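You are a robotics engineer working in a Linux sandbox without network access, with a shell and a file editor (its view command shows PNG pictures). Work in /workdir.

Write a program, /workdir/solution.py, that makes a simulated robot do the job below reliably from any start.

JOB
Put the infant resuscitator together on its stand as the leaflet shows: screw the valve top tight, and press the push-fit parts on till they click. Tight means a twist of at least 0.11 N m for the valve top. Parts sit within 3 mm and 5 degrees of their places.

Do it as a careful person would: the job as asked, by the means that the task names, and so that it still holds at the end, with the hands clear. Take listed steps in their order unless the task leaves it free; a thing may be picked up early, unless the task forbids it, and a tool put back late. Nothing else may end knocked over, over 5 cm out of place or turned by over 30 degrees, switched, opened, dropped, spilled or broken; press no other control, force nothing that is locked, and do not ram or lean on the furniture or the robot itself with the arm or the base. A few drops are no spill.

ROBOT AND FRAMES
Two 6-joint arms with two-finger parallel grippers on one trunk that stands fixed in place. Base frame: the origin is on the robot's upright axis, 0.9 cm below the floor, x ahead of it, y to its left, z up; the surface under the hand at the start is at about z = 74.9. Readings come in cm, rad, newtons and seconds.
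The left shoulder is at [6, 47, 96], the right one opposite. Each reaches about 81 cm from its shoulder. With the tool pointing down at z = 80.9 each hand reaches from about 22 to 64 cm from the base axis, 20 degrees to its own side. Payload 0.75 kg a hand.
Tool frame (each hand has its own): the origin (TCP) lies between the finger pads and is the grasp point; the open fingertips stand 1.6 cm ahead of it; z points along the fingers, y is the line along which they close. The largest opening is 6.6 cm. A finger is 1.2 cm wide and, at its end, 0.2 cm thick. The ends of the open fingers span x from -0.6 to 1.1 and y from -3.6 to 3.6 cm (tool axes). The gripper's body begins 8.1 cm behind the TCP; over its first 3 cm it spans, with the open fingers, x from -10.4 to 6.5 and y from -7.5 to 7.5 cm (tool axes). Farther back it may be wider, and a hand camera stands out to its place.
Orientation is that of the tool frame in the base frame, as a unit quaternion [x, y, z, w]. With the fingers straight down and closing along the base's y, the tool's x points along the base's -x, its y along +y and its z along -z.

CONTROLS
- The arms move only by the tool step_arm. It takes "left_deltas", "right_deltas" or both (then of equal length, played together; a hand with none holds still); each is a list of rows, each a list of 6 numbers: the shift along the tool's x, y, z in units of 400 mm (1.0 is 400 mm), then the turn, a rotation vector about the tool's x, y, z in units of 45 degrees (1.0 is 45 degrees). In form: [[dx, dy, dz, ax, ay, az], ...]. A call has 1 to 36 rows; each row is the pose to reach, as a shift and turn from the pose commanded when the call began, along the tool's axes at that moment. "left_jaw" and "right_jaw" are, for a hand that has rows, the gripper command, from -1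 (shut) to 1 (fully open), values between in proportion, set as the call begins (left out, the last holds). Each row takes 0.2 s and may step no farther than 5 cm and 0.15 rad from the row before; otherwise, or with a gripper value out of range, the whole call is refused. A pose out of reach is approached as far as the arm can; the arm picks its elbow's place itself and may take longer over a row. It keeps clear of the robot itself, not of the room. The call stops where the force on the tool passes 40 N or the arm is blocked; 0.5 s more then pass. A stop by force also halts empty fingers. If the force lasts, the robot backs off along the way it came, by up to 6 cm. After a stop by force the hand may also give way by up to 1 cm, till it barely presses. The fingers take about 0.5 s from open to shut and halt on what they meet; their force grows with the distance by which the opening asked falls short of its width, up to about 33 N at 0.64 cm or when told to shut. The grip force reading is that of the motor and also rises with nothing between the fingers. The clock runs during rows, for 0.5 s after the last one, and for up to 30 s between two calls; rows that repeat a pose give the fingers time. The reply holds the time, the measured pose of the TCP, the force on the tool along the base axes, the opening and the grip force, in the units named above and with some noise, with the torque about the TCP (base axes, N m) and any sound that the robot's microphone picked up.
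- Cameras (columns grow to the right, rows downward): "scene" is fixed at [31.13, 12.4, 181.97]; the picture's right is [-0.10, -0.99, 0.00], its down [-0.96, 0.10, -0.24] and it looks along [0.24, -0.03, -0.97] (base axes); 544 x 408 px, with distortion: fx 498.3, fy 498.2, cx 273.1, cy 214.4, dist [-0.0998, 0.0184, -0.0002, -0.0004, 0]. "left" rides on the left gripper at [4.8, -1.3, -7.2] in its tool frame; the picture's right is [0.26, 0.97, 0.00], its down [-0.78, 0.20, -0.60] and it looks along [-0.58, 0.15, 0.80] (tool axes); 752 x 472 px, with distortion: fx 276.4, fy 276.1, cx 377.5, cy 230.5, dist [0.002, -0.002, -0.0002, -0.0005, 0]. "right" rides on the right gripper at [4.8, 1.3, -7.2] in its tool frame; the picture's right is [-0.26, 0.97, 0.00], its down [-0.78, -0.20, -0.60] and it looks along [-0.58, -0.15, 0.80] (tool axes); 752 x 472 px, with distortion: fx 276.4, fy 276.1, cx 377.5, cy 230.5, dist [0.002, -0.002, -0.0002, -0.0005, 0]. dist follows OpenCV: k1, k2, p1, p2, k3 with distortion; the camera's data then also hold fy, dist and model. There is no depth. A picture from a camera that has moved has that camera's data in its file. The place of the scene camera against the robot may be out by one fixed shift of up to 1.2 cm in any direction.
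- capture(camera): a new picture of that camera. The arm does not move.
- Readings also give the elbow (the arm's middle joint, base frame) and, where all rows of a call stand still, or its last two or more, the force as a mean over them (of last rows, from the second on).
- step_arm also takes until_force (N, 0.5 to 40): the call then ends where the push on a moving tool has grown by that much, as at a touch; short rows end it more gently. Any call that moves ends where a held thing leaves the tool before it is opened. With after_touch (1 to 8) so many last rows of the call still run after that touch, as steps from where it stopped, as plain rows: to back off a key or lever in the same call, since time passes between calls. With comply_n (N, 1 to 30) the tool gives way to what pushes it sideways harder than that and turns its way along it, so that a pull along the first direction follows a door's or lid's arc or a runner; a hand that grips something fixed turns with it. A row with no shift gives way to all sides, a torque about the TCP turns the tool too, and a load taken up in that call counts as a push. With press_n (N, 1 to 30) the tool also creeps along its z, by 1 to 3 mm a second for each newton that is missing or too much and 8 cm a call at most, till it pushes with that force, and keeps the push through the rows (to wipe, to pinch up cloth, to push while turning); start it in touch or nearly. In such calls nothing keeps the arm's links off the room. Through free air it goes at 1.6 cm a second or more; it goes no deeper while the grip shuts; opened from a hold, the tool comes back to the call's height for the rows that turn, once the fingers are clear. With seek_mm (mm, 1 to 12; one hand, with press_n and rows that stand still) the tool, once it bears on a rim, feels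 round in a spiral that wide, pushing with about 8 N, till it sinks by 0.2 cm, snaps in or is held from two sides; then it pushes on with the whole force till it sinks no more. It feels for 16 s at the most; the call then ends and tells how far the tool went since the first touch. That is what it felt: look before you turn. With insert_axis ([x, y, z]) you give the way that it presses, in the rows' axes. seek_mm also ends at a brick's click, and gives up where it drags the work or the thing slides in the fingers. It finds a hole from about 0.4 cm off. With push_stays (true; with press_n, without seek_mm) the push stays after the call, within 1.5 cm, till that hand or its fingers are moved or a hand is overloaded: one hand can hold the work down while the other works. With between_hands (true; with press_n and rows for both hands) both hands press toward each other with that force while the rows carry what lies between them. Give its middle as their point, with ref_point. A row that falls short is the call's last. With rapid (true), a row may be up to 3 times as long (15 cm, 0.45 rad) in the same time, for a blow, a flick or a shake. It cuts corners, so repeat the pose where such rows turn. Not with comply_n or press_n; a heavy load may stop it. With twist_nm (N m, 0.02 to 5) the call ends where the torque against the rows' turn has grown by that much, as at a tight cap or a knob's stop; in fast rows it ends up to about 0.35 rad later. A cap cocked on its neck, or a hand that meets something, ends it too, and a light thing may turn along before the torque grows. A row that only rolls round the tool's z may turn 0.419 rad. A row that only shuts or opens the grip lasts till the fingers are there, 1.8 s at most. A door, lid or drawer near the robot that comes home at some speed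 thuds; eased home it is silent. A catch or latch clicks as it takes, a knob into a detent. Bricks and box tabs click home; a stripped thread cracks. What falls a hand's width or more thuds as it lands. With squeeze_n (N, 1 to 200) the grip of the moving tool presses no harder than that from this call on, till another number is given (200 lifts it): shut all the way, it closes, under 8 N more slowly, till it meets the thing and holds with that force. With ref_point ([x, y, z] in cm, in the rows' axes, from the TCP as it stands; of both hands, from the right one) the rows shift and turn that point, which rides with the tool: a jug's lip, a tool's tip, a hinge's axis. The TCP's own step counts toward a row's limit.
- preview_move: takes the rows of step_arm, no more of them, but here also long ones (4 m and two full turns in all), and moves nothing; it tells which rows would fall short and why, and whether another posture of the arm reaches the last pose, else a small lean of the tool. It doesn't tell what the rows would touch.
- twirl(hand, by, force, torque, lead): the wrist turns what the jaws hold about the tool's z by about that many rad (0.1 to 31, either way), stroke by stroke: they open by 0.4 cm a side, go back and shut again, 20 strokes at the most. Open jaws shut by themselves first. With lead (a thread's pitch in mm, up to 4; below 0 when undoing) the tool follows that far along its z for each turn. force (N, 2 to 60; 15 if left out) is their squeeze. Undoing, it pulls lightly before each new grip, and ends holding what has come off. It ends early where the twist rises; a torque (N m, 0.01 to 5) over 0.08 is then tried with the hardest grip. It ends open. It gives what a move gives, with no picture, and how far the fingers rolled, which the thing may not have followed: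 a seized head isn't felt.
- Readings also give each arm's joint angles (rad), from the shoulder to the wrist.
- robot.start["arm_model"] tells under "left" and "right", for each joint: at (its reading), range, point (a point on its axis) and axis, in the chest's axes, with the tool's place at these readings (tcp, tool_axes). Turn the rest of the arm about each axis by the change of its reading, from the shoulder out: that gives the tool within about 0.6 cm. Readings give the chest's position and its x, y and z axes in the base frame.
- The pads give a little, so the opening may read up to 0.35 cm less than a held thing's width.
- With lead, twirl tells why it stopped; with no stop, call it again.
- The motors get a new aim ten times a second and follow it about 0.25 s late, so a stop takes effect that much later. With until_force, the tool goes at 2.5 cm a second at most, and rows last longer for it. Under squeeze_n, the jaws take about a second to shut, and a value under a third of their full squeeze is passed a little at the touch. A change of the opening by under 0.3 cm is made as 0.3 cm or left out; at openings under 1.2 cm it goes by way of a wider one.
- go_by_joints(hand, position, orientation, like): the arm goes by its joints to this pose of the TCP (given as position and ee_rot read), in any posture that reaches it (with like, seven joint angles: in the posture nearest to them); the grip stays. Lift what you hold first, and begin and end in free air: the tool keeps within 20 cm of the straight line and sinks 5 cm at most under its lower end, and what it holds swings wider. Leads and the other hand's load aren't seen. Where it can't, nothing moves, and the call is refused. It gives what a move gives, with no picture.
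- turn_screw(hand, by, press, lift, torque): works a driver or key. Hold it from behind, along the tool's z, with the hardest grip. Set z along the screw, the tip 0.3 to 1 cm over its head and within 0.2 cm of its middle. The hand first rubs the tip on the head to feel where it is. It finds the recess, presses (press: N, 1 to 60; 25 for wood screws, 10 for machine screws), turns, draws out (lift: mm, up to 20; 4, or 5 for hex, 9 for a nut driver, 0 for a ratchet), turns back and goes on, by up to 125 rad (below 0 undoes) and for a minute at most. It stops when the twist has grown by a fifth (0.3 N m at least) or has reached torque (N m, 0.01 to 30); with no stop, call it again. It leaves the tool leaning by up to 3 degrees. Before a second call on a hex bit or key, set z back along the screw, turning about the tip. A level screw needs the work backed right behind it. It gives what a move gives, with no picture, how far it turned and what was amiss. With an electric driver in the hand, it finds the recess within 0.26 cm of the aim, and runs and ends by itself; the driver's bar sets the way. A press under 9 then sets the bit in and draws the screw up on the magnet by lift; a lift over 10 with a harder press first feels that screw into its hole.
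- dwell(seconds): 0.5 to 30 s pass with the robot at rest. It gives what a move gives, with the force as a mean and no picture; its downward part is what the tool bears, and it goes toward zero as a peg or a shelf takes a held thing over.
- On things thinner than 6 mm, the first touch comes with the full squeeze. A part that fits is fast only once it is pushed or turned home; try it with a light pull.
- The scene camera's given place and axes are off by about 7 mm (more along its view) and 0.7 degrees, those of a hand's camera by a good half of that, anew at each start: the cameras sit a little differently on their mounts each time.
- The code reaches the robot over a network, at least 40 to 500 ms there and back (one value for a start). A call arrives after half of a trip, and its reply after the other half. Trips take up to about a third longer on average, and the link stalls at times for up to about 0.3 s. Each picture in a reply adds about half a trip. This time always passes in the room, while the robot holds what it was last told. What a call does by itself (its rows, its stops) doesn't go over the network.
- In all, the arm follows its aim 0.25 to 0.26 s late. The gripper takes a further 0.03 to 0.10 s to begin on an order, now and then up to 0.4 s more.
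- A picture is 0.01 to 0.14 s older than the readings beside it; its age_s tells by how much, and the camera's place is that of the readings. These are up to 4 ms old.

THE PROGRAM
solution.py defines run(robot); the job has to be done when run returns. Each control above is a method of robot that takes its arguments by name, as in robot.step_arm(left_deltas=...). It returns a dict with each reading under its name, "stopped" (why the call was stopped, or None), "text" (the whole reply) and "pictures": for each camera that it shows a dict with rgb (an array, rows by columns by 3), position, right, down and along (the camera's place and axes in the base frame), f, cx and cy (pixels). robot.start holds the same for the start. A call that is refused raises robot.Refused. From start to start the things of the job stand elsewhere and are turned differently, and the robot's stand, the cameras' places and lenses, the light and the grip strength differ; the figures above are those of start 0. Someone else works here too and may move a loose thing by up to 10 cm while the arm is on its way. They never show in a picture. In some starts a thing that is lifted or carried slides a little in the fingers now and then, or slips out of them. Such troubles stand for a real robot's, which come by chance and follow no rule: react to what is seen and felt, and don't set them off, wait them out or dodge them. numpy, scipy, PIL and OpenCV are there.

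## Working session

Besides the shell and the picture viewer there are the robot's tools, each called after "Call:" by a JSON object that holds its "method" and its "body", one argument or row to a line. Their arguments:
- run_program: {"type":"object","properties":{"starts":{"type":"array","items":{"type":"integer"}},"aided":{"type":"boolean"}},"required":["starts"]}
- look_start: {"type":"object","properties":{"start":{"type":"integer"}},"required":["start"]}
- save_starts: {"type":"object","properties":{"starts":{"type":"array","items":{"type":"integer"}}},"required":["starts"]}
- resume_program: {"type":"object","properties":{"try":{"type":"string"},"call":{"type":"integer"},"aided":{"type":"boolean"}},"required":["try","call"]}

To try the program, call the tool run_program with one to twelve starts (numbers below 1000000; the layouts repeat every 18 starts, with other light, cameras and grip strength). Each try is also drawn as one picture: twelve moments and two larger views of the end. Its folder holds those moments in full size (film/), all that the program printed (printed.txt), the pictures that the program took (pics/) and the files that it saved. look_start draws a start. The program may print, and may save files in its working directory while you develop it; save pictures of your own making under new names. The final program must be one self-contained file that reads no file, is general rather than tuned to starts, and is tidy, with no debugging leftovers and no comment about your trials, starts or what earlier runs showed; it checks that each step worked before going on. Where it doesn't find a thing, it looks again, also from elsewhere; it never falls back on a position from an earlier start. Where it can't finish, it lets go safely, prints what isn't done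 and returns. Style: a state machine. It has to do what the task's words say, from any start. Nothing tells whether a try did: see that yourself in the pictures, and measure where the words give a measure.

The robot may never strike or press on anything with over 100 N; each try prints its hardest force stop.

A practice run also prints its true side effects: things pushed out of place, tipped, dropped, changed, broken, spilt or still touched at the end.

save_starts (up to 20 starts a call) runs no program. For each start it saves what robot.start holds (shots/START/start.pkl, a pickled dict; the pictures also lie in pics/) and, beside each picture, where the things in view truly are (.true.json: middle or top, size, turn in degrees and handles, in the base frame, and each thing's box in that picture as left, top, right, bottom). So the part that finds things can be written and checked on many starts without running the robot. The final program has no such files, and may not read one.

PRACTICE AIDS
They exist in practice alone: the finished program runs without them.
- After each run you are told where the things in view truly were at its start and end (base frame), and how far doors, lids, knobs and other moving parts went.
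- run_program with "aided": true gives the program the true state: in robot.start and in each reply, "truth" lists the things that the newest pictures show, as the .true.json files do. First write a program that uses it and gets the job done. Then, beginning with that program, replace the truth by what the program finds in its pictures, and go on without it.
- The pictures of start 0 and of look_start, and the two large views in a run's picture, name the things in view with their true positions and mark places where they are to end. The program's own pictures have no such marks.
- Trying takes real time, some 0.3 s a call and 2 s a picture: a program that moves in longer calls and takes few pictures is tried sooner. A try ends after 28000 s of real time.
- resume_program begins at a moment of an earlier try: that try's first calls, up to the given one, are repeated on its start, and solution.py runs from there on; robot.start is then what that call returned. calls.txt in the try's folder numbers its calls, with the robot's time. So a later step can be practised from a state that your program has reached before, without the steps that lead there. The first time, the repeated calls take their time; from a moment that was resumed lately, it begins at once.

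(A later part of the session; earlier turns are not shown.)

Call:
{"method": "run_program", "body": {
  "starts": [80,81,82,83,84,85,86,87,89,90,95,102],
  "aided": true
}}

```text
start 80: the program ran to its end; ended at 1505 s after 766 calls; force stops 0; side effects: none; picture: runs/033_start80/film.png
truly, at the start (base frame, cm): resuscitator stand middle [50.4, 1.2, 76.8], turned 68.0 degrees; intake housing middle [37.2, 42.6, 78.0], turned 44.0 degrees; intake disc middle [61.8, 20.8, 75.6], turned 177.0 degrees; lip valve middle [41.1, -14.7, 76.2], turned -4.0 degrees; membrane ring middle [43.3, -38.1, 76.3], turned -175.0 degrees; resuscitator bag middle [45.4, 31.5, 78.9], turned -9.0 degrees; valve body middle [51.5, 24.6, 77.8], turned -98.0 degrees; valve top middle [44.3, -31.7, 78.3], turned -82.0 degrees; exhaust diverter middle [51.3, -22.4, 76.6], turned 162.0 degrees; face mask middle [55.3, -40.4, 77.8], turned -123.0 degrees; pressure limiter middle [44.6, -21.6, 76.8], turned 145.0 degrees; valve parts tray middle [49.8, -30.9, 75.7], turned -82.0 degrees; bag parts tray middle [48.3, 30.6, 75.7], turned -98.0 degrees
truly, at the end (base frame, cm): resuscitator stand middle [40.2, 3.9, 76.8], turned 67.0 degrees; intake housing middle [40.3, 4.0, 79.3], turned 137.0 degrees; resuscitator bag middle [40.3, 4.0, 86.3], turned 132.0 degrees; valve body middle [39.5, 2.1, 93.6], turned -111.0 degrees; valve top middle [40.3, 4.0, 97.1], turned -131.0 degrees; exhaust diverter middle [40.5, 4.5, 96.9], turned -111.0 degrees; face mask middle [40.3, 4.0, 99.7], turned -131.0 degrees; pressure limiter middle [38.5, -0.7, 95.6], turned -144.0 degrees; bag parts tray middle [48.3, 30.6, 75.7], turned -98.0 degrees; valve parts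 tray middle [49.8, -30.9, 75.7], turned -82.0 degrees; theatre towel middle [65.0, -59.9, 77.2], its own corners [[62.9, -61.9, 75.0], [59.3, -70.5, 78.2], [68.1, -67.0, 78.8], [69.4, -52.4, 75.0]], 19% lying open
The resuscitator is put together.

start 81: the program ran to its end; ended at 1814 s after 877 calls; force stops 0; side effects: none; picture: runs/033_start81/film.png
truly, at the start (base frame, cm): resuscitator stand middle [47.0, -4.0, 75.3], turned -5.0 degrees; intake housing middle [32.3, 28.0, 77.3], turned 20.0 degrees; intake disc middle [47.9, 33.0, 74.9], turned -79.0 degrees; lip valve middle [22.9, -12.2, 74.7], turned -11.0 degrees; membrane ring middle [29.7, -33.5, 74.8], turned 8.0 degrees; resuscitator bag middle [63.8, 14.5, 76.6], turned 156.0 degrees; valve body middle [43.6, 23.0, 76.3], turned -87.0 degrees; valve top middle [30.1, -21.9, 76.8], turned 12.0 degrees; exhaust diverter middle [38.9, -20.2, 75.1], turned -14.0 degrees; face mask middle [38.6, -41.8, 75.5], turned -29.0 degrees; pressure limiter middle [44.8, -34.9, 74.5], turned 136.0 degrees; valve parts tray middle [33.2, -26.9, 74.2], turned -100.0 degrees; bag parts tray middle [42.6, 28.9, 74.2], turned -114.0 degrees; resuscitator leaflet middle [67.0, -25.9, 86.8], turned -96.0 degrees
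truly, at the end (base frame, cm): resuscitator stand middle [38.6, -3.8, 75.3], turned -2.0 degrees; intake housing middle [38.6, -3.8, 77.8], turned -59.0 degrees; resuscitator bag middle [38.6, -3.8, 84.8], turned -128.0 degrees; valve body middle [38.6, -5.8, 92.1], turned -90.0 degrees; pressure limiter middle [38.6, -8.8, 94.1], turned -139.0 degrees; theatre towel middle [45.0, -60.3, 75.7], its own corners [[42.6, -61.9, 73.5], [37.8, -69.9, 76.7], [47.0, -67.8, 77.3], [50.5, -53.5, 73.5]], 19% lying open; bag parts tray middle [42.6, 28.9, 74.2], turned -114.0 degrees; valve parts tray middle [33.2, -26.9, 74.2], turned -100.0 degrees; resuscitator leaflet middle [67.0, -25.9, 86.8], turned -96.0 degrees
pick: the intake housing is no longer where it was
The resuscitator is put together.

start 82: the program ran to its end; ended at 1633 s after 823 calls; force stops 0; side effects: none; picture: runs/033_start82/film.png
truly, at the start (base frame, cm): resuscitator stand middle [42.9, 1.9, 76.5], turned 24.0 degrees; intake housing middle [41.5, 31.1, 78.5], turned 84.0 degrees; intake disc middle [39.9, 25.0, 76.1], turned -167.0 degrees; lip valve middle [56.7, -16.4, 76.0], turned 69.0 degrees; membrane ring middle [34.6, -35.6, 76.1], turned -81.0 degrees; resuscitator bag middle [50.7, 24.9, 78.6], turned 32.0 degrees; valve body middle [35.9, 42.6, 76.7], turned 54.0 degrees; valve top middle [30.8, -29.2, 78.0], turned 118.0 degrees; exhaust diverter middle [42.5, -26.7, 76.4], turned -102.0 degrees; face mask middle [45.6, -34.9, 77.5], turned 31.0 degrees; pressure limiter middle [55.6, -28.7, 75.8], turned -179.0 degrees; valve parts tray middle [38.9, -27.6, 75.4], turned -81.0 degrees; bag parts tray middle [45.9, 28.7, 75.4], turned -103.0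 degrees
truly, at the end (base frame, cm): resuscitator stand middle [37.8, 3.0, 76.5], turned 22.0 degrees; resuscitator bag middle [37.8, 3.0, 86.1], turned 101.0 degrees; valve body middle [38.6, 1.2, 93.4], turned -66.0 degrees; valve top middle [37.8, 3.0, 96.9], turned -72.0 degrees; exhaust diverter middle [37.5, 3.6, 96.6], turned -67.0 degrees; face mask middle [37.8, 3.0, 99.5], turned -11.0 degrees; pressure limiter middle [39.8, -1.6, 95.4], turned -97.0 degrees; bag parts tray middle [45.9, 28.7, 75.4], turned -103.0 degrees; valve parts tray middle [38.9, -27.6, 75.4], turned -81.0 degrees; theatre towel middle [58.0, -59.5, 77.0], its own corners [[55.8, -61.4, 74.8], [51.8, -69.8, 78.0], [60.8, -66.8, 78.5], [62.8, -52.2, 74.8]], 19% lying open
The resuscitator is put together.

start 83: the program ran to its end; ended at 2360 s after 959 calls; force stops 0; side effects: none; picture: runs/033_start83/film.png
truly, at the start (base frame, cm): resuscitator stand middle [49.6, 2.5, 76.1], turned -154.0 degrees; intake housing middle [55.3, 20.5, 78.1], turned 82.0 degrees; intake disc middle [48.4, 31.1, 75.7], turned -87.0 degrees; lip valve middle [61.3, -25.7, 76.3], turned 179.0 degrees; membrane ring middle [51.0, -40.3, 75.6], turned -172.0 degrees; resuscitator bag middle [55.8, 31.9, 78.2], turned -172.0 degrees; valve body middle [64.4, 20.2, 77.1], turned 7.0 degrees; valve top middle [44.3, -30.2, 77.6], turned -115.0 degrees; exhaust diverter middle [54.7, -25.8, 75.9], turned -119.0 degrees; face mask middle [61.5, -38.1, 77.1], turned -51.0 degrees; pressure limiter middle [44.1, -23.0, 76.1], turned -161.0 degrees; bag parts tray middle [54.1, 28.6, 75.0], turned -91.0 degrees; valve parts tray middle [52.7, -32.3, 75.0], turned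 -86.0 degrees
truly, at the end (base frame, cm): resuscitator stand middle [42.3, -4.9, 76.1], turned -152.0 degrees; intake housing middle [42.3, -4.9, 78.6], turned 57.0 degrees; intake disc middle [42.3, -4.9, 80.7], turned -117.0 degrees; lip valve middle [47.4, -5.3, 91.9], turned 154.0 degrees; resuscitator bag middle [47.4, -5.3, 82.0], turned 12.0 degrees; valve body middle [46.3, -7.0, 89.3], turned -122.0 degrees; valve top middle [47.4, -5.3, 92.8], turned -58.0 degrees; exhaust diverter middle [47.6, -4.7, 92.6], turned -111.0 degrees; face mask middle [47.4, -5.3, 95.4], turned -60.0 degrees; pressure limiter middle [44.7, -9.5, 91.3], turned -40.0 degrees; valve parts tray middle [52.8, -32.3, 75.0], turned -86.0 degrees
pick: the fingers have no good hold on the valve top
mend: the bag is no longer where it was
mend: the bag is no longer where it was
check: the pressure limiter did not stay on
check: the pressure limiter did not stay on

start 84: the program ran to its end; ended at 1049 s after 400 calls; force stops 0; side effects: none; picture: runs/033_start84/film.png
truly, at the start (base frame, cm): resuscitator stand middle [41.7, 14.4, 74.9], turned 20.0 degrees; intake housing middle [54.1, 26.6, 76.1], turned 160.0 degrees; intake disc middle [37.8, 46.8, 74.5], turned 50.0 degrees; lip valve middle [55.9, -19.6, 75.1], turned 71.0 degrees; membrane ring middle [50.6, -9.7, 74.4], turned -3.0 degrees; resuscitator bag middle [57.3, 42.5, 76.2], turned -10.0 degrees; valve body middle [29.9, 42.6, 75.9], turned 154.0 degrees; valve top middle [47.9, -17.5, 76.4], turned -167.0 degrees; exhaust diverter middle [61.6, -9.6, 74.7], turned 71.0 degrees; face mask middle [63.9, -25.1, 75.9], turned -158.0 degrees; pressure limiter middle [48.8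, -28.2, 74.9], turned 90.0 degrees; bag parts tray middle [40.7, 38.4, 73.8], turned -85.0 degrees
truly, at the end (base frame, cm): resuscitator stand middle [37.9, 3.2, 74.9], turned 17.0 degrees; intake housing middle [37.9, 3.2, 77.4], turned 130.0 degrees; lip valve middle [38.0, 3.2, 94.4], turned 100.0 degrees; membrane ring middle [50.6, -9.7, 74.4], turned -3.0 degrees; resuscitator bag middle [37.9, 3.2, 84.4], turned 84.0 degrees; valve body middle [38.5, 1.2, 91.7], turned -74.0 degrees; valve top middle [47.9, -17.5, 76.4], turned -167.0 degrees; exhaust diverter middle [61.6, -9.6, 74.7], turned 71.0 degrees; face mask middle [63.9, -25.1, 75.9], turned -158.0 degrees; pressure limiter middle [49.0, -28.0, 74.9], turned 55.0 degrees; valve parts tray middle [55.0, -18.0, 73.8], turned -79.0 degrees; resuscitator leaflet middle [83.9, -3.0, 86.4], turned -87.0 degrees; bag parts tray middle [40.7, 38.4, 73.8], turned -85.0 degrees; theatre towel middle [78.9, -45.4, 75.3], its own corners [[77.4, -47.9, 73.1], [76.2, -57.2, 76.3], [83.8, -51.6, 76.9], [81.2, -37.0, 73.1]], 19% lying open
pick: the valve top cannot be taken where it is
pick: the valve top cannot be taken where it is
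pick: the valve top cannot be taken where it is
pick: the valve top cannot be taken where it is

start 85: the program ran to its end; ended at 1644 s after 825 calls; force stops 0; side effects: none; picture: runs/033_start85/film.png
truly, at the start (base frame, cm): resuscitator stand middle [57.3, -2.2, 75.0], turned -50.0 degrees; intake housing middle [48.6, 29.6, 77.0], turned 83.0 degrees; intake disc middle [66.4, 23.6, 73.8], turned -14.0 degrees; lip valve middle [56.8, -20.3, 74.5], turned 113.0 degrees; membrane ring middle [53.7, -39.0, 74.6], turned 156.0 degrees; resuscitator bag middle [58.4, 34.0, 77.1], turned 125.0 degrees; valve body middle [49.1, 16.4, 76.0], turned -39.0 degrees; valve top middle [45.5, -33.2, 76.5], turned -96.0 degrees; exhaust diverter middle [58.9, -29.1, 74.9], turned 87.0 degrees; face mask middle [55.2, -48.0, 75.2], turned -144.0 degrees; pressure limiter middle [51.3, -25.3, 75.1], turned -124.0 degrees; valve parts tray middle [51.0, -33.7, 73.9], turned -96.0 degrees; bag parts tray middle [53.2, 25.8, 73.9], turned -77.0 degrees; resuscitator leaflet middle [78.7, -30.4, 86.5], turned -101.0 degrees
truly, at the end (base frame, cm): resuscitator stand middle [44.7, -8.9, 75.0], turned -48.0 degrees; intake housing middle [44.8, -8.8, 77.5], turned -17.0 degrees; lip valve middle [44.8, -8.9, 94.5], turned 86.0 degrees; resuscitator bag middle [44.8, -8.8, 84.5], turned 118.0 degrees; valve body middle [43.3, -10.2, 91.8], turned -138.0 degrees; valve top middle [44.8, -8.8, 95.3], turned 4.0 degrees; exhaust diverter middle [45.2, -8.4, 95.1], turned -137.0 degrees; face mask middle [44.8, -8.8, 97.9], turned -102.0 degrees; pressure limiter middle [41.1, -12.2, 93.8], turned -91.0 degrees; valve parts tray middle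 [51.0, -33.7, 73.9], turned -96.0 degrees; bag parts tray middle [53.2, 25.8, 73.9], turned -77.0 degrees
The resuscitator is put together.

start 86: the program ran to its end; ended at 1806 s after 818 calls; force stops 0; side effects: none; picture: runs/033_start86/film.png
truly, at the start (base frame, cm): resuscitator stand middle [51.3, 8.3, 76.5], turned -147.0 degrees; intake housing middle [38.3, 32.2, 78.5], turned 42.0 degrees; intake disc middle [37.7, 49.0, 76.1], turned -9.0 degrees; lip valve middle [41.6, -8.1, 76.0], turned -170.0 degrees; membrane ring middle [32.8, -29.4, 75.3], turned 21.0 degrees; resuscitator bag middle [49.6, 45.7, 78.6], turned -124.0 degrees; valve body middle [37.5, 41.9, 77.5], turned 63.0 degrees; valve top middle [40.2, -24.0, 78.0], turned -85.0 degrees; exhaust diverter middle [51.9, -14.5, 76.4], turned 145.0 degrees; face mask middle [42.4, -32.0, 77.5], turned -109.0 degrees; pressure limiter middle [59.2, -41.3, 75.8], turned 102.0 degrees; bag parts tray middle [42.6, 38.0, 75.4], turned -97.0 degrees; valve parts tray middle [45.7, -23.6, 75.4], turned -85.0 degrees
truly, at the end (base frame, cm): resuscitator stand middle [37.7, 1.7, 76.5], turned -153.0 degrees; intake housing middle [37.7, 1.7, 79.0], turned 11.0 degrees; resuscitator bag middle [37.7, 1.7, 86.0], turned 132.0 degrees; valve body middle [38.6, -0.1, 93.3], turned -63.0 degrees; valve top middle [37.7, 1.7, 96.8], turned 67.0 degrees; exhaust diverter middle [37.4, 2.2, 96.6], turned -61.0 degrees; face mask middle [37.7, 1.7, 99.5], turned -12.0 degrees; pressure limiter middle [40.0, -2.8, 95.4], turned -56.0 degrees; bag parts tray middle [42.6, 38.0, 75.4], turned -97.0 degrees; valve parts tray middle [45.7, -23.6, 75.4], turned -85.0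 degrees; theatre towel middle [63.0, -52.7, 77.0], its own corners [[61.0, -54.8, 74.8], [57.7, -63.5, 78.0], [66.4, -59.8, 78.5], [67.3, -45.1, 74.8]], 19% lying open
The resuscitator is put together.

start 87: the program ran to its end; ended at 2009 s after 1046 calls; force stops 0; side effects: resus limiter is still touched; resus disc does not stay where it was left; picture: runs/033_start87/film.png
truly, at the start (base frame, cm): resuscitator stand middle [41.9, -2.7, 76.1], turned 179.0 degrees; intake housing middle [63.6, 22.3, 78.1], turned -136.0 degrees; intake disc middle [47.9, 35.8, 75.7], turned -122.0 degrees; lip valve middle [34.5, -30.5, 75.6], turned 95.0 degrees; membrane ring middle [43.3, -39.5, 75.7], turned -23.0 degrees; resuscitator bag middle [56.1, 36.0, 78.3], turned -100.0 degrees; valve body middle [56.0, 21.9, 77.1], turned -29.0 degrees; valve top middle [45.4, -23.8, 77.6], turned 90.0 degrees; exhaust diverter middle [53.9, -23.0, 76.0], turned -86.0 degrees; face mask middle [59.2, -31.2, 77.1], turned -133.0 degrees; pressure limiter middle [49.1, -31.1, 76.2], turned -173.0 degrees; valve parts tray middle [50.8, -29.3, 75.0], turned -86.0 degrees; bag parts tray middle [55.3, 27.8, 75.0], turned -77.0 degrees; theatre towel middle [62.3, -59.6, 76.5], its own corners [[60.1, -61.5, 74.4], [56.1, -69.9, 77.5], [65.1, -66.9, 78.1], [67.1, -52.3, 74.4]], 19% lying open; resuscitator leaflet middle [80.7, -19.0, 87.6], turned -107.0 degrees
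truly, at the end (base frame, cm): resuscitator stand middle [39.0, -3.9, 76.1], turned -179.0 degrees; intake housing middle [39.0, -3.8, 78.7], turned -166.0 degrees; resuscitator bag middle [39.3, -5.2, 88.1], turned 58.0 degrees; valve body middle [40.2, -6.7, 95.5], turned -107.0 degrees; valve top middle [41.6, -4.6, 98.6], turned 96.0 degrees; exhaust diverter middle [41.6, -4.0, 98.3], turned -103.0 degrees; face mask middle [42.1, -4.4, 101.2], turned -108.0 degrees; pressure limiter middle [39.8, -9.4, 97.8], turned -76.0 degrees; valve parts tray middle [50.8, -29.3, 75.0], turned -86.0 degrees; resuscitator leaflet middle [80.7, -19.0, 87.6], turned -107.0 degrees
pick: the valve body is no longer where it was
mend: the bag is no longer where it was
mend: the bag is no longer where it was
check: the pressure limiter did not stay on
align: the stand is no longer where it was

start 89: the program ran to its end; ended at 1953 s after 861 calls; force stops 0; side effects: none; picture: runs/033_start89/film.png
truly, at the start (base frame, cm): resuscitator stand middle [57.4, -11.7, 75.0], turned -92.0 degrees; intake housing middle [46.4, 19.2, 77.0], turned -8.0 degrees; intake disc middle [47.1, 30.8, 74.6], turned 102.0 degrees; lip valve middle [52.9, -44.1, 74.5], turned -44.0 degrees; membrane ring middle [55.8, -33.9, 73.7], turned -116.0 degrees; resuscitator bag middle [58.4, 30.4, 77.1], turned -98.0 degrees; valve body middle [56.8, 17.1, 76.0], turned 93.0 degrees; valve top middle [34.3, -31.1, 76.5], turned -97.0 degrees; exhaust diverter middle [40.3, -24.1, 74.8], turned 81.0 degrees; face mask middle [41.5, -37.4, 76.0], turned -45.0 degrees; pressure limiter middle [39.8, -30.2, 75.0], turned 20.0 degrees; valve parts tray middle [39.7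, -31.8, 73.9], turned -97.0 degrees; resuscitator leaflet middle [73.7, -39.0, 86.5], turned -109.0 degrees; bag parts tray middle [54.6, 24.0, 73.9], turned -103.0 degrees
truly, at the end (base frame, cm): resuscitator stand middle [38.6, -3.9, 75.0], turned -79.0 degrees; intake housing middle [38.6, -3.9, 77.5], turned -23.0 degrees; lip valve middle [38.6, -3.9, 94.5], turned -6.0 degrees; resuscitator bag middle [38.6, -3.9, 84.5], turned 112.0 degrees; valve body middle [39.0, -5.9, 91.8], turned -78.0 degrees; valve top middle [38.6, -3.9, 95.3], turned -166.0 degrees; exhaust diverter middle [38.5, -3.4, 95.1], turned -78.0 degrees; face mask middle [38.6, -3.9, 97.9], turned -94.0 degrees; pressure limiter middle [39.7, -8.8, 93.8], turned -123.0 degrees; valve parts tray middle [39.7, -31.8, 73.9], turned -97.0 degrees; theatre towel middle [50.8, -70.9, 75.4], its own corners [[48.3, -72.3, 73.3], [42.8, -79.9, 76.4], [52.2, -78.6, 77.0], [56.8, -64.6, 73.3]], 19% lying open; bag parts tray middle [54.6, 24.0, 73.9], turned -103.0 degrees
pick: the valve body is no longer where it was
pick: the left arm was stopped: stopped in row 11 (left hand): the held thing left the tool; the commanded pose is now the measured one
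The resuscitator is put together.

start 90: the program ran to its end; ended at 1930 s after 1052 calls; force stops 0; side effects: none; picture: runs/033_start90/film.png
truly, at the start (base frame, cm): resuscitator stand middle [56.5, 13.4, 76.7], turned 157.0 degrees; intake housing middle [38.7, 34.9, 78.7], turned -80.0 degrees; intake disc middle [60.5, 39.0, 75.5], turned 126.0 degrees; lip valve middle [39.9, -12.5, 76.2], turned -172.0 degrees; resuscitator bag middle [37.9, 45.5, 78.8], turned 86.0 degrees; valve body middle [47.6, 38.5, 77.7], turned 79.0 degrees; valve top middle [46.7, -25.3, 78.2], turned 77.0 degrees; exhaust diverter middle [58.2, -21.0, 76.5], turned 48.0 degrees; face mask middle [58.2, -31.5, 77.7], turned 135.0 degrees; pressure limiter middle [45.7, -8.0, 75.9], turned 83.0 degrees; bag parts tray middle [43.1, 41.3, 75.6], turned -80.0 degrees; valve parts tray middle [53.3, -24.2, 75.6], turned -90.0 degrees
truly, at the end (base frame, cm): resuscitator stand middle [39.0, 2.9, 76.7], turned 155.0 degrees; intake housing middle [39.0, 2.9, 79.2], turned -38.0 degrees; resuscitator bag middle [39.0, 2.9, 86.2], turned 99.0 degrees; valve body middle [38.2, 1.1, 93.5], turned -113.0 degrees; valve top middle [39.0, 2.9, 97.0], turned 168.0 degrees; exhaust diverter middle [39.3, 3.4, 96.8], turned -113.0 degrees; face mask middle [39.0, 2.9, 99.6], turned 125.0 degrees; pressure limiter middle [37.1, -1.7, 95.5], turned -129.0 degrees; bag parts tray middle [43.1, 41.3, 75.6], turned -80.0 degrees; valve parts tray middle [53.3, -24.2, 75.6], turned -90.0 degrees
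approach: the right arm was stopped: out of reach
The resuscitator is put together.

start 95: the program ran to its end; ended at 1626 s after 808 calls; force stops 0; side effects: none; picture: runs/033_start95/film.png
truly, at the start (base frame, cm): resuscitator stand middle [50.6, -10.1, 74.8], turned 47.0 degrees; intake housing middle [60.4, 25.3, 76.0], turned 1.0 degrees; intake disc middle [43.6, 20.9, 74.4], turned 97.0 degrees; lip valve middle [52.7, -41.4, 74.3], turned 66.0 degrees; membrane ring middle [26.8, -31.9, 73.6], turned 39.0 degrees; resuscitator bag middle [50.8, 24.4, 80.3], turned -80.0 degrees; valve body middle [55.9, 15.2, 75.8], turned -8.0 degrees; valve top middle [38.4, -24.4, 76.3], turned 109.0 degrees; exhaust diverter middle [44.6, -31.5, 74.7], turned -128.0 degrees; face mask middle [44.0, -50.2, 75.0], turned -117.0 degrees; pressure limiter middle [51.2, -33.6, 74.9], turned -38.0 degrees; valve parts tray middle [41.8, -33.5, 73.7], turned -103.0 degrees; bag parts tray middle [46.6, 19.1, 73.7], turned -80.0 degrees
truly, at the end (base frame, cm): resuscitator stand middle [35.4, -4.9, 74.8], turned 52.0 degrees; intake housing middle [35.4, -4.8, 77.3], turned -91.0 degrees; resuscitator bag middle [35.4, -4.8, 84.3], turned -83.0 degrees; valve body middle [34.2, -6.4, 91.6], turned -128.0 degrees; valve top middle [35.4, -4.8, 95.1], turned 48.0 degrees; exhaust diverter middle [35.7, -4.4, 94.9], turned -127.0 degrees; face mask middle [35.4, -4.8, 97.8], turned -148.0 degrees; pressure limiter middle [32.3, -8.8, 93.6], turned -108.0 degrees; valve parts tray middle [41.8, -33.5, 73.7], turned -103.0 degrees; theatre towel middle [53.8, -68.5, 75.2], its own corners [[51.5, -70.3, 73.1], [47.0, -78.4, 76.2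], [56.2, -76.0, 76.8], [59.1, -61.6, 73.1]], 19% lying open; bag parts tray middle [46.6, 19.1, 73.7], turned -80.0 degrees
approach: the right arm was stopped: out of reach
The resuscitator is put together.

start 102: the program ran to its end; ended at 1607 s after 840 calls; force stops 0; side effects: none; picture: runs/033_start102/film.png
truly, at the start (base frame, cm): resuscitator stand middle [41.7, 14.4, 74.9], turned 20.0 degrees; intake housing middle [54.1, 26.6, 76.1], turned 160.0 degrees; intake disc middle [37.8, 46.8, 74.5], turned 50.0 degrees; lip valve middle [55.9, -19.6, 75.1], turned 71.0 degrees; membrane ring middle [50.6, -9.7, 74.4], turned -3.0 degrees; resuscitator bag middle [57.3, 42.5, 76.2], turned -10.0 degrees; valve body middle [29.9, 42.6, 75.9], turned 154.0 degrees; valve top middle [47.9, -17.5, 76.4], turned -167.0 degrees; exhaust diverter middle [61.6, -9.6, 74.7], turned 71.0 degrees; face mask middle [63.9, -25.1, 75.9], turned -158.0 degrees; pressure limiter middle [48.8, -28.2, 74.9], turned 90.0 degrees; bag parts tray middle [40.7, 38.4, 73.8], turned -85.0 degrees; valve parts tray middle [55.0, -18.0, 73.8], turned -79.0 degrees
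truly, at the end (base frame, cm): resuscitator stand middle [37.5, 3.3, 74.9], turned 21.0 degrees; intake housing middle [37.6, 3.3, 77.4], turned 128.0 degrees; resuscitator bag middle [37.6, 3.3, 84.4], turned 72.0 degrees; valve body middle [38.3, 1.4, 91.7], turned -67.0 degrees; valve top middle [37.6, 3.3, 95.2], turned -145.0 degrees; exhaust diverter middle [37.3, 3.8, 95.0], turned -65.0 degrees; face mask middle [37.6, 3.3, 97.8], turned -116.0 degrees; pressure limiter middle [39.5, -1.3, 93.7], turned -121.0 degrees; bag parts tray middle [40.7, 38.4, 73.8], turned -85.0 degrees
The resuscitator is put together.
```

```bash
cd /workdir; cat lg; for s in 83 87; do echo == $s; awk '/STATE.*limiter/{f=1} f' runs/033_start$s/log.txt | grep -v " see \| line " | cut -c1-200 | head -60; done
```

```text
#!/bin/bash
# lg run [pattern]
grep -E "${2:-dbg|!!|STATE|jaw|Error|Trouble|File}" /workdir/runs/$1*/log.txt | cut -c1-${3:-200}
== 83
754 STATE sight_side_arm pressure limiter t 1794 cpu 151
757 STATE approach pressure limiter t 1808 cpu 152
759    dbg knob 0.3 -0.49
759 STATE pick pressure limiter t 1814 cpu 153
759    dbg hold right 1.47 85.0 0.0 [0.52 0.6  1.72 0.11 0.78 1.97]
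766    jaw right (0, 6) gap 2.03 force 5.5
767    jaw right (0, 200.0) gap 1.98 force 29.4
769 STATE carry pressure limiter t 1838 cpu 154
773 STATE align pressure limiter t 1864 cpu 154
777    dbg knob 0.25 -0.09
780 STATE insert pressure limiter t 1871 cpu 157
781    dbg lower 0 [ 0.06 -0.08  0.9 ] 1.98 4.8
783    dbg lower 0 [ 0.02 -0.01  0.54] 1.98 3.8
784    dbg lower 0 [-0.02 -0.05  0.22] 1.98 5.0
787    dbg seen [ 0.05 -0.03  0.16] 2.21
788    dbg lower 1 [0.02 0.02 0.16] 1.98 -5.2
789    dbg lower 0 [ 0.08 -0.1   0.1 ] 1.98 6.6
792    dbg seen [0.02 0.04 0.12] 2.46
792 STATE push pressure limiter t 1890 cpu 159
799    dbg press 16.01 [ 0.86 -0.88 -0.21] [3.2, 0.0, 19.0]
799 STATE release pressure limiter t 1904 cpu 160
801    jaw right (3.4,) gap 3.38 force 0.4
802 STATE check pressure limiter t 1912 cpu 160
804    dbg CHECK pressure limiter True False [ 0.09 -0.01  0.12] 2.46 -0.02 pressure limiter [44.8, -9.4, 95.0] yaw -65 tilt 0
804 STATE press_home pressure limiter t 1912 cpu 161
823   !! ['heard: snap, pop']
823    dbg press 22 [ 1.63 -1.91 -0.72] [5.1, -3.2, 19.3]
825   !! ['heard: thud']
825 STATE check pressure limiter t 1973 cpu 161
826   !! MOVED lip valve [42.4, -5.0, 95.5] [56.7, -20.4, 77.9] 92
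826   !! MOVED membrane ring [42.4, -5.0, 95.8] [56.8, -20.6, 77.9] 92
826   !! MOVED resuscitator bag [42.4, -5.0, 85.6] [51.0, -11.9, 78.3] 92
826   !! MOVED valve body [43.4, -6.8, 92.9] [53.5, -19.0, 77.5] 92
826   !! MOVED valve top [42.4, -5.0, 96.4] [57.0, -20.9, 78.0] 92
826   !! MOVED exhaust diverter [42.1, -4.5, 96.2] [57.4, -20.3, 78.1] 92
826   !! MOVED face mask [42.4, -5.0, 99.0] [58.5, -23.0, 77.9] 92
830    dbg CHECK pressure limiter False False [ 0. -0.  0.] 0.0 0.0 pressure limiter [52.2, -22.3, 76.6] yaw -146 tilt 92
830 STATE mend pressure limiter t 1982 cpu 163
833 PRINT mend: the bag is no longer where it was
833 STATE recover pressure limiter t 1996 cpu 164
842 STATE check pressure limiter t 2031 cpu 164
847    dbg CHECK pressure limiter False False [ 0. -0.  0.] 0.0 0.0 pressure limiter [52.2, -22.3, 76.6] yaw -146 tilt 92
847 STATE mend pressure limiter t 2041 cpu 165
850 PRINT mend: the bag is no longer where it was
850 STATE recover pressure limiter t 2057 cpu 165
858 STATE check pressure limiter t 2090 cpu 166
863    dbg CHECK pressure limiter False False [ 0. -0.  0.] 0.0 0.0 pressure limiter [52.2, -22.3, 76.6] yaw -146 tilt 92
863 PRINT check: the pressure limiter did not stay on
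863 STATE recover pressure limiter t 2100 cpu 166
871 STATE approach pressure limiter t 2132 cpu 167
871 STATE search pressure limiter t 2132 cpu 167
894    found tray [54.5  28.5  74.39] tilt 0
894    found tray [ 53.   -33.    74.36] tilt 0
894    found leaflet [ 85.96 -19.79  82.79] tilt 0 true [84.3, -18.8, 87.5] 0
894    dbg guess pressure limiter 0.72 [ 52.49 -22.56  75.82] 89.76
894    found pressure limiter [ 52.49 -22.56  75.82] tilt 90 true [52.2, -22.3, 76.6] 92
894    found leaflet [ 85.96 -19.79  82.8 ] tilt 0 true [84.3, -18.8, 87.5] 0
894 STATE approach pressure limiter t 2188 cpu 183
897    dbg guess pressure limiter 0.57 [ 52.99 -22.56  75.82] 89.76
897    found pressure limiter [ 52.99 -22.56  75.82] tilt 90 true [52.2, -22.3, 76.6] 92
== 87
856 STATE sight_side_arm pressure limiter t 1554 cpu 143
859 STATE approach pressure limiter t 1566 cpu 144
861    dbg knob 0.24 -0.05
861 STATE pick pressure limiter t 1573 cpu 145
861    dbg hold right 1.42 -40.0 0.0 [ 0.48  0.55  2.27  0.5  -0.57 -0.2 ]
868    jaw right (0, 6) gap 2.02 force 7.8
869    jaw right (0, 200.0) gap 1.98 force 31.1
871 STATE carry pressure limiter t 1602 cpu 146
875 STATE align pressure limiter t 1625 cpu 147
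879    dbg knob 0.3 -0.05
882 STATE insert pressure limiter t 1629 cpu 149
887    dbg lower 1 [ 0.08 -0.17  1.62] 1.98 4.0
888    dbg lower 0 [ 0.05 -0.03  1.34] 1.98 3.2
889    dbg lower 0 [ 0.06 -0.03  0.97] 1.98 4.9
891    dbg lower 0 [0.   0.   0.77] 1.98 4.3
892    dbg lower 0 [0.03 0.04 0.58] 1.98 3.8
893    dbg lower 0 [ 0.02 -0.06  0.33] 1.98 5.1
896    dbg seen [ 0.02 -0.08  0.28] 0.64
897    dbg lower 0 [ 0.   -0.14  0.11] 1.98 5.0
898    dbg lower 1 [ 0.03 -0.12  0.11] 1.98 5.9
899    dbg lower 2 [ 0.09 -0.17  0.1 ] 1.98 8.0
900    dbg lower 3 [ 0.08 -0.3   0.08] 1.98 6.2
903    dbg seen [ 0.06 -0.03  0.1 ] 0.64
903 STATE push pressure limiter t 1652 cpu 152
910    dbg press 16.94 [ 0.12 -0.22 -0.06] [-5.2, -6.2, 20.1]
910 STATE release pressure limiter t 1662 cpu 152
912    jaw right (3.4,) gap 3.36 force 0.2
913 STATE check pressure limiter t 1668 cpu 152
915    dbg CHECK pressure limiter True False [ 0.02 -0.04  0.13] 0.57 0.0 pressure limiter [39.4, -8.9, 95.1] yaw -79 tilt 0
915 STATE press_home pressure limiter t 1668 cpu 153
939   !! ['heard: snap, pop']
942    dbg press 31 [ 1.61 -2.07 -0.72] [1.7, -8.6, 30.3]
944   !! ['heard: thud']
944 STATE check pressure limiter t 1726 cpu 154
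945   !! MOVED lip valve [39.0, -3.9, 95.6] [52.7, -21.7, 77.9] 91
945   !! MOVED membrane ring [39.0, -3.9, 95.9] [52.9, -21.9, 77.9] 91
945   !! MOVED resuscitator bag [39.0, -3.9, 85.6] [45.9, -13.9, 78.2] 91
945   !! MOVED valve body [39.1, -5.9, 92.9] [49.2, -20.7, 77.8] 91
945   !! MOVED valve top [39.0, -3.9, 96.4] [53.0, -22.1, 78.0] 91
945   !! MOVED exhaust diverter [38.9, -3.3, 96.2] [53.3, -21.5, 78.1] 91
945   !! MOVED face mask [39.0, -3.9, 99.1] [54.8, -24.0, 77.9] 91
949    dbg CHECK pressure limiter False False [-0.  0.  0.] 0.0 0.0 pressure limiter [48.3, -24.2, 77.4] yaw -139 tilt 91
949 STATE mend pressure limiter t 1733 cpu 156
952 PRINT mend: the bag is no longer where it was
952 STATE recover pressure limiter t 1745 cpu 156
955    jaw right (6.6,) gap 6.59 force 0.1
961 STATE check pressure limiter t 1779 cpu 157
966    dbg CHECK pressure limiter False False [-0.  0.  0.] 0.0 0.0 pressure limiter [48.3, -24.2, 77.4] yaw -139 tilt 91
966 STATE mend pressure limiter t 1786 cpu 158
969 PRINT mend: the bag is no longer where it was
969 STATE recover pressure limiter t 1799 cpu 158
972    jaw right (6.6,) gap 6.59 force 0.0
978 STATE check pressure limiter t 1837 cpu 159
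983    dbg CHECK pressure limiter False False [-0.  0.  0.] 0.0 0.0 pressure limiter [48.3, -24.2, 77.4] yaw -139 tilt 91
983 PRINT check: the pressure limiter did not stay on
983 STATE recover pressure limiter t 1844 cpu 160
991 STATE approach pressure limiter t 1874 cpu 160
991 STATE search pressure limiter t 1874 cpu 160
1014    found tray [55.5  27.5  74.64] tilt 0
1014    found tray [ 50.5  -29.5   74.62] tilt 0
```

```bash
cd /workdir; cat src/b_parts.py; grep -h "jaw.*(0, 200" runs/03[0-3]_start*/log.txt | awk '{print int($NF)}' | sort -n | uniq -c | tr '\n' ';'
```

```text
# ---------------------------------------------------------------------------------------------
# The things of the job
# ---------------------------------------------------------------------------------------------

LYING = spin(Y, np.pi / 2)
DOWN = spin(Y, np.pi)                           # the tool pointing down, closing along y
TIP = np.array([0.26, 0.0, 1.6])                # midway between the fingertips, in the tool frame


def pointing(yaw, tilt):
    """The tool pointing down, then swung forward by tilt toward the bearing yaw."""
    return spin(Z, yaw) @ spin(Y, -np.asarray(tilt)) @ DOWN


@dataclass(eq=False)
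class Grip:
    """How a part is held: across its axis, at a height above its foot where it is so wide."""
    height: float
    width: float
    opening: float
    give: float = 0.12          # by how much the fingers close beyond that width, squashing a soft part to an oval
    bite: float = 0.0           # how far the fingertips reach past that place
    off: float = 0.0            # how far beside the axis, where a wall is pinched
    endwise: bool = False       # whether the jaws close along the axis instead

    def misfit(self, gap):
        """Within -1 and 1 for the openings that shut fingers have in this grip."""
        return (gap - self.width + self.give) / (0.3 + 0.3 * self.give)

    def pose(self, yaw, tilt):
        """The tool's pose in the part's frame."""
        if self.endwise:
            return spin(Z, yaw) @ shift(z=self.height) @ LYING @ spin(Z, np.copysign(np.pi / 2, tilt)) @ shift(*self.bite * UP - TIP)
        corner = 0.0 if self.bite else 0.5 * np.abs(np.sin(tilt))
        ahead = 0.4 * self.off * np.sin(tilt)
        return (spin(Z, yaw) @ shift(ahead, -self.off, self.height + corner) @ pointing(0, tilt)
                @ shift(*self.bite * UP - TIP))


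@dataclass(eq=False)
class Kind:
    """A thing's shape, upright with its foot at the origin, and for a part how it is mounted."""
    name: str
    solids: list
    colour: list = None         # the ranges that its tint lies in
    grip: Grip = None
    fit: str = ""               # "push", "lay" or "screw"
    on: "Kind" = None           # what it is mounted on
    seat: np.ndarray = None     # its pose on that
    entry: float = 0.0          # the heights above the seat where the two begin to overlap,
    narrows: float = 0.0        # where they begin to fit closely
    drop: float = 0.0           # and down to which the fingers bring it
    ledge: tuple = None         # radius and height of a face that the fingertips can press on
    faces: int = 1              # 2 if it lies on its side as readily as it stands
    spares: tuple = ()          # other grips, for awkward places

    def __post_init__(self):
        self.skins = [solid.skin(0.4 if i else np.clip(solid.size / 8, 0.4, 2.0)) for i, solid in enumerate(self.solids)]
        self.skin = np.vstack(self.skins)
        self.centre = self.solids[0].centre
        self.size = norm(self.skin - self.centre, axis=1).max()
        self.round = len(self.solids) == 1
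        self.rise = self.entry + 1.5 - self.drop
        self.rough = 0.3 if self.size > 12 else 0.015        # how far the shape may be off

    def squashed(self, across, width):
        squash = np.eye(4)
        squash[:3, :3] -= np.clip(1 - width / self.grip.width, 0, 0.6) * np.outer(across, across)
        return Kind(self.name, [Lathe(self.solids[0].a, squash)], self.colour)

    def rests(self):
        """For each face that it can lie on, the foot first: its poses on the ground, turned all round."""
        planes, downs = ConvexHull(self.skin - self.skin.mean(0)).equations, [-UP]
        for *down, depth in planes[(-planes[:, 3]).argsort()] if self.fit else []:
            stable = (planes @ np.r_[-depth * np.array(down), 1]).max() < 1e-3
            down = np.array([np.hypot(*down[:2]), 0, down[2]] if self.round else down)
            if stable and (downs @ down).max() < 0.95:
                downs.append(down)
        rests = []
        for x, y, z in downs:
            pose = spin(Y, np.arccos(np.clip(-z, -1, 1))) @ spin(Z, -np.arctan2(y, x))
            pose = shift(*-put(pose, self.centre)[:2], max(-put(pose, self.skin)[:, 2].min(), 0)) @ pose
            turns = 1 if self.round and abs(z) > 0.999 else int(np.clip(8 * self.size, 24, 73))
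            rests.append(spin(Z, np.arange(turns) * 2 * np.pi / turns) @ pose)
        return rests


STAND = Kind("stand", [
    Lathe([(1.47, 1.16), (1.97, 1.16), (1.97, 3.6), (1.47, 3.6)]),
    block((-7.2, 7.2), (-7.2, 7.2), (0, 1.16))],
    [(-0.25, 0.25), (-0.3, 0.3), (-9, -0.5)],
    Grip(2.3, 0.7, 2.6, off=1.5))
SOCKET = Kind("socket", STAND.solids[:1], STAND.colour)
HOUSING = Kind("intake housing", [
    Lathe([(0, 0), (1.27, 0), (1.27, 2.32), (2.17, 2.32), (2.17, 3.47), (1.57, 3.47), (1.57, 4.41), (0.21, 4.41),
           (0.21, 5.95), (0, 5.95)])],
    [(-0.25, 0.03), (-0.02, 0.2), (-1.7, -0.15)],
    Grip(2.6, 4.4, 6.4), "lay", STAND, shift(z=1.28), entry=2.35, narrows=2.35, ledge=(1.0, 4.41))
DISC = Kind("intake disc", [
    Lathe([(0.24, 0), (1.4, 0), (1.4, 0.16), (0.6, 0.16), (0.6, 1.15), (0.24, 1.15)])],
    [(-0.1, 0.33), (-9, -0.22), (-1.5, 9)],
    Grip(0.45, 1.18, 3.6, give=0.73), "lay", HOUSING, shift(z=4.5), entry=1.5, narrows=1.5, ledge=(1.05, 0.16))
BAG = Kind("bag", [
    Lathe([(0, 5), (1.79, 5), (1.79, 0), (2.0, 0), (2.0, 1.39), (2.56, 2.3), (2.92, 3.3), (3.09, 4.4), (3.08, 8.1),
           (3.02, 9.2), (2.78, 10.2), (1.96, 11.34), (1.96, 11.72), (1.57, 11.72), (1.57, 12.82), (0, 12.82)])],
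    [(-0.25, -0.06), (-0.02, 0.16), (-0.9, 9)],
    Grip(6.5, 6.02, 6.6, give=0.85, bite=1.0), "push", HOUSING, shift(z=3.52), entry=2.5, narrows=1.0,
    ledge=(1.35, 12.82), faces=2, spares=tuple(Grip(height, 6.02, 6.6, give=0.85, bite=0.6) for height in (4.3, 6.5, 8.7)))
BODY = Kind("valve body", [
    Lathe([(0, 0), (2.0, 0), (2.0, 2.91), (1.76, 2.91), (1.76, 3.88), (1.53, 3.88), (1.53, 3.44), (0, 3.44)]),
    Lathe([(0, 1.51), (1.0, 1.51), (1.0, 2.6), (0.7, 2.6), (0.7, 3.41), (0, 3.41)], shift(x=5.0)),
    block((1.8, 5.0), (-0.55, 0.55), (1.44, 2.34))],
    [(-9, -0.22), (0.22, 9), (-1.3, 0.1)],
    Grip(1.6, 4.0, 6.2), "push", BAG, shift(z=11.75), entry=1.2, narrows=1.2, ledge=(0.7, 3.44))
LIP = Kind("lip valve", [
    Lathe([(0, 0), (1.4, 0), (1.4, 0.19), (0.75, 0.19), (0.75, 1.61), (0.2, 2.45), (0, 2.45)])],
    [(0.15, 9), (-9, 0.1), (-1.4, 9)],
    Grip(0.75, 1.47, 3.8, give=0.33), "lay", BODY, shift(z=3.46), entry=0.5, narrows=0.5)
TOP = Kind("valve top", [
    Lathe([(0.78, 0), (2.22, 0), (2.22, 1.31), (1.04, 1.31), (1.04, 4.94), (0.78, 4.94)])],
    [(-0.12, 0.15), (-0.35, 0.05), (-0.9, 0.1)],
    Grip(0.35, 4.45, 6.4), "screw", BODY, shift(z=2.98), entry=3.0, narrows=1.05, drop=0.5)
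RING = Kind("membrane ring", [
    Lathe([(1.17, 0), (1.9, 0), (1.9, 0.1), (1.43, 0.1), (1.43, 1.06), (1.17, 1.06)])],
    [(-9, -0.24), (-9, 0.07), (-1.5, 0)],
    Grip(0.55, 0.4, 1.8, off=1.25), "lay", TOP, shift(z=1.35), entry=3.6, narrows=3.6, drop=3.15, ledge=(1.7, 0.1))
DIVERTER = Kind("exhaust diverter", [
    Lathe([(1.12, 1.4), (2.0, 1.4), (2.0, 0), (2.25, 0), (2.25, 1.6), (1.12, 1.6)]),
    Lathe([(0.52, 2.1), (0.65, 2.1), (0.65, 3.33), (0.52, 3.33)], shift(z=0.8) @ LYING)],
    [(-0.15, 0.05), (-0.08, 0.14), (-0.4, 9)],
    Grip(0.4, 4.5, 6.4), "push", TOP, shift(z=1.45), entry=3.6, narrows=2.2, ledge=(1.75, 1.6))
MASK = Kind("face mask", [
    Lathe([(1.24, 0), (1.51, 0), (1.51, 1.48), (2.43, 2.5), (2.8, 3.23), (2.8, 3.68), (2.55, 4), (2.08, 4),
           (1.77, 3.68), (1.77, 3.2), (1.24, 1.9)])],
    [(-0.42, -0.15), (0.02, 0.22), (-1.1, 9)],
    Grip(2.6, 5.55, 6.6, give=2.9), "push", TOP, shift(z=3.1), entry=1.9, narrows=1.8, ledge=(2.3, 4.0))
LIMITER = Kind("pressure limiter", [
    Lathe([(0, 1.2), (0.78, 1.2), (0.78, 0), (1.02, 0), (1.03, 2.34), (0.37, 2.34), (0.37, 2.8), (0, 2.8)])],
    [(0.25, 9), (-0.7, 9), (-1.3, 9)],
    Grip(1.4, 2.05, 3.4, bite=0.4), "push", BODY, shift(5.0, 0, 2.57), entry=0.85, narrows=0.85,
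    ledge=(0.75, 2.34), faces=2, spares=(Grip(1.4, 2.8, 4.2, bite=0.55, endwise=True),))
LIMITER_KNOB = Lathe([(0, 2.45), (0.28, 2.45), (0.28, 2.72), (0, 2.72)]).skin(0.08)
END_FOR_END = shift(z=2.34) @ spin(X, np.pi)    # leaves the limiter's barrel where it is
LEAFLET_ORDER = [HOUSING, DISC, BAG, BODY, LIP, TOP, RING, DIVERTER, MASK, LIMITER]

MAT = 0.8                       # the height of a tray's floor
TRAY = Kind("tray", [block((-11.6, 11.6), (-10.6, 10.6), (0, MAT))]
            + [block((11.6 * s, 12 * s), (-10.3, 10.3), (0, 1.4)) for s in (-1, 1)]
            + [block((-11.3, 11.3), (10.6 * s, 11 * s), (0, 1.4)) for s in (-1, 1)],
            [(-0.55, -0.18), (0.13, 0.35), (-0.6, 9)])
LEAFLET = Kind("leaflet", [Hull([(x, y, z) for x, z in ((-9.65, 0), (4.2, 26.5), (9.65, 0)) for y in (-21, 21)])])
LEAFLET_RULES = (0, 0.335, 0.625, 0.915, 1)     # how far up its face the edges and printed lines run
      1 5;      1 6;      1 7;      2 11;      1 12;      2 13;      1 22;      2 24;      1 25;      5 26;     16 27;     31 28;     35 29;     80 30;    118 31;     66 32;     46 33;
```

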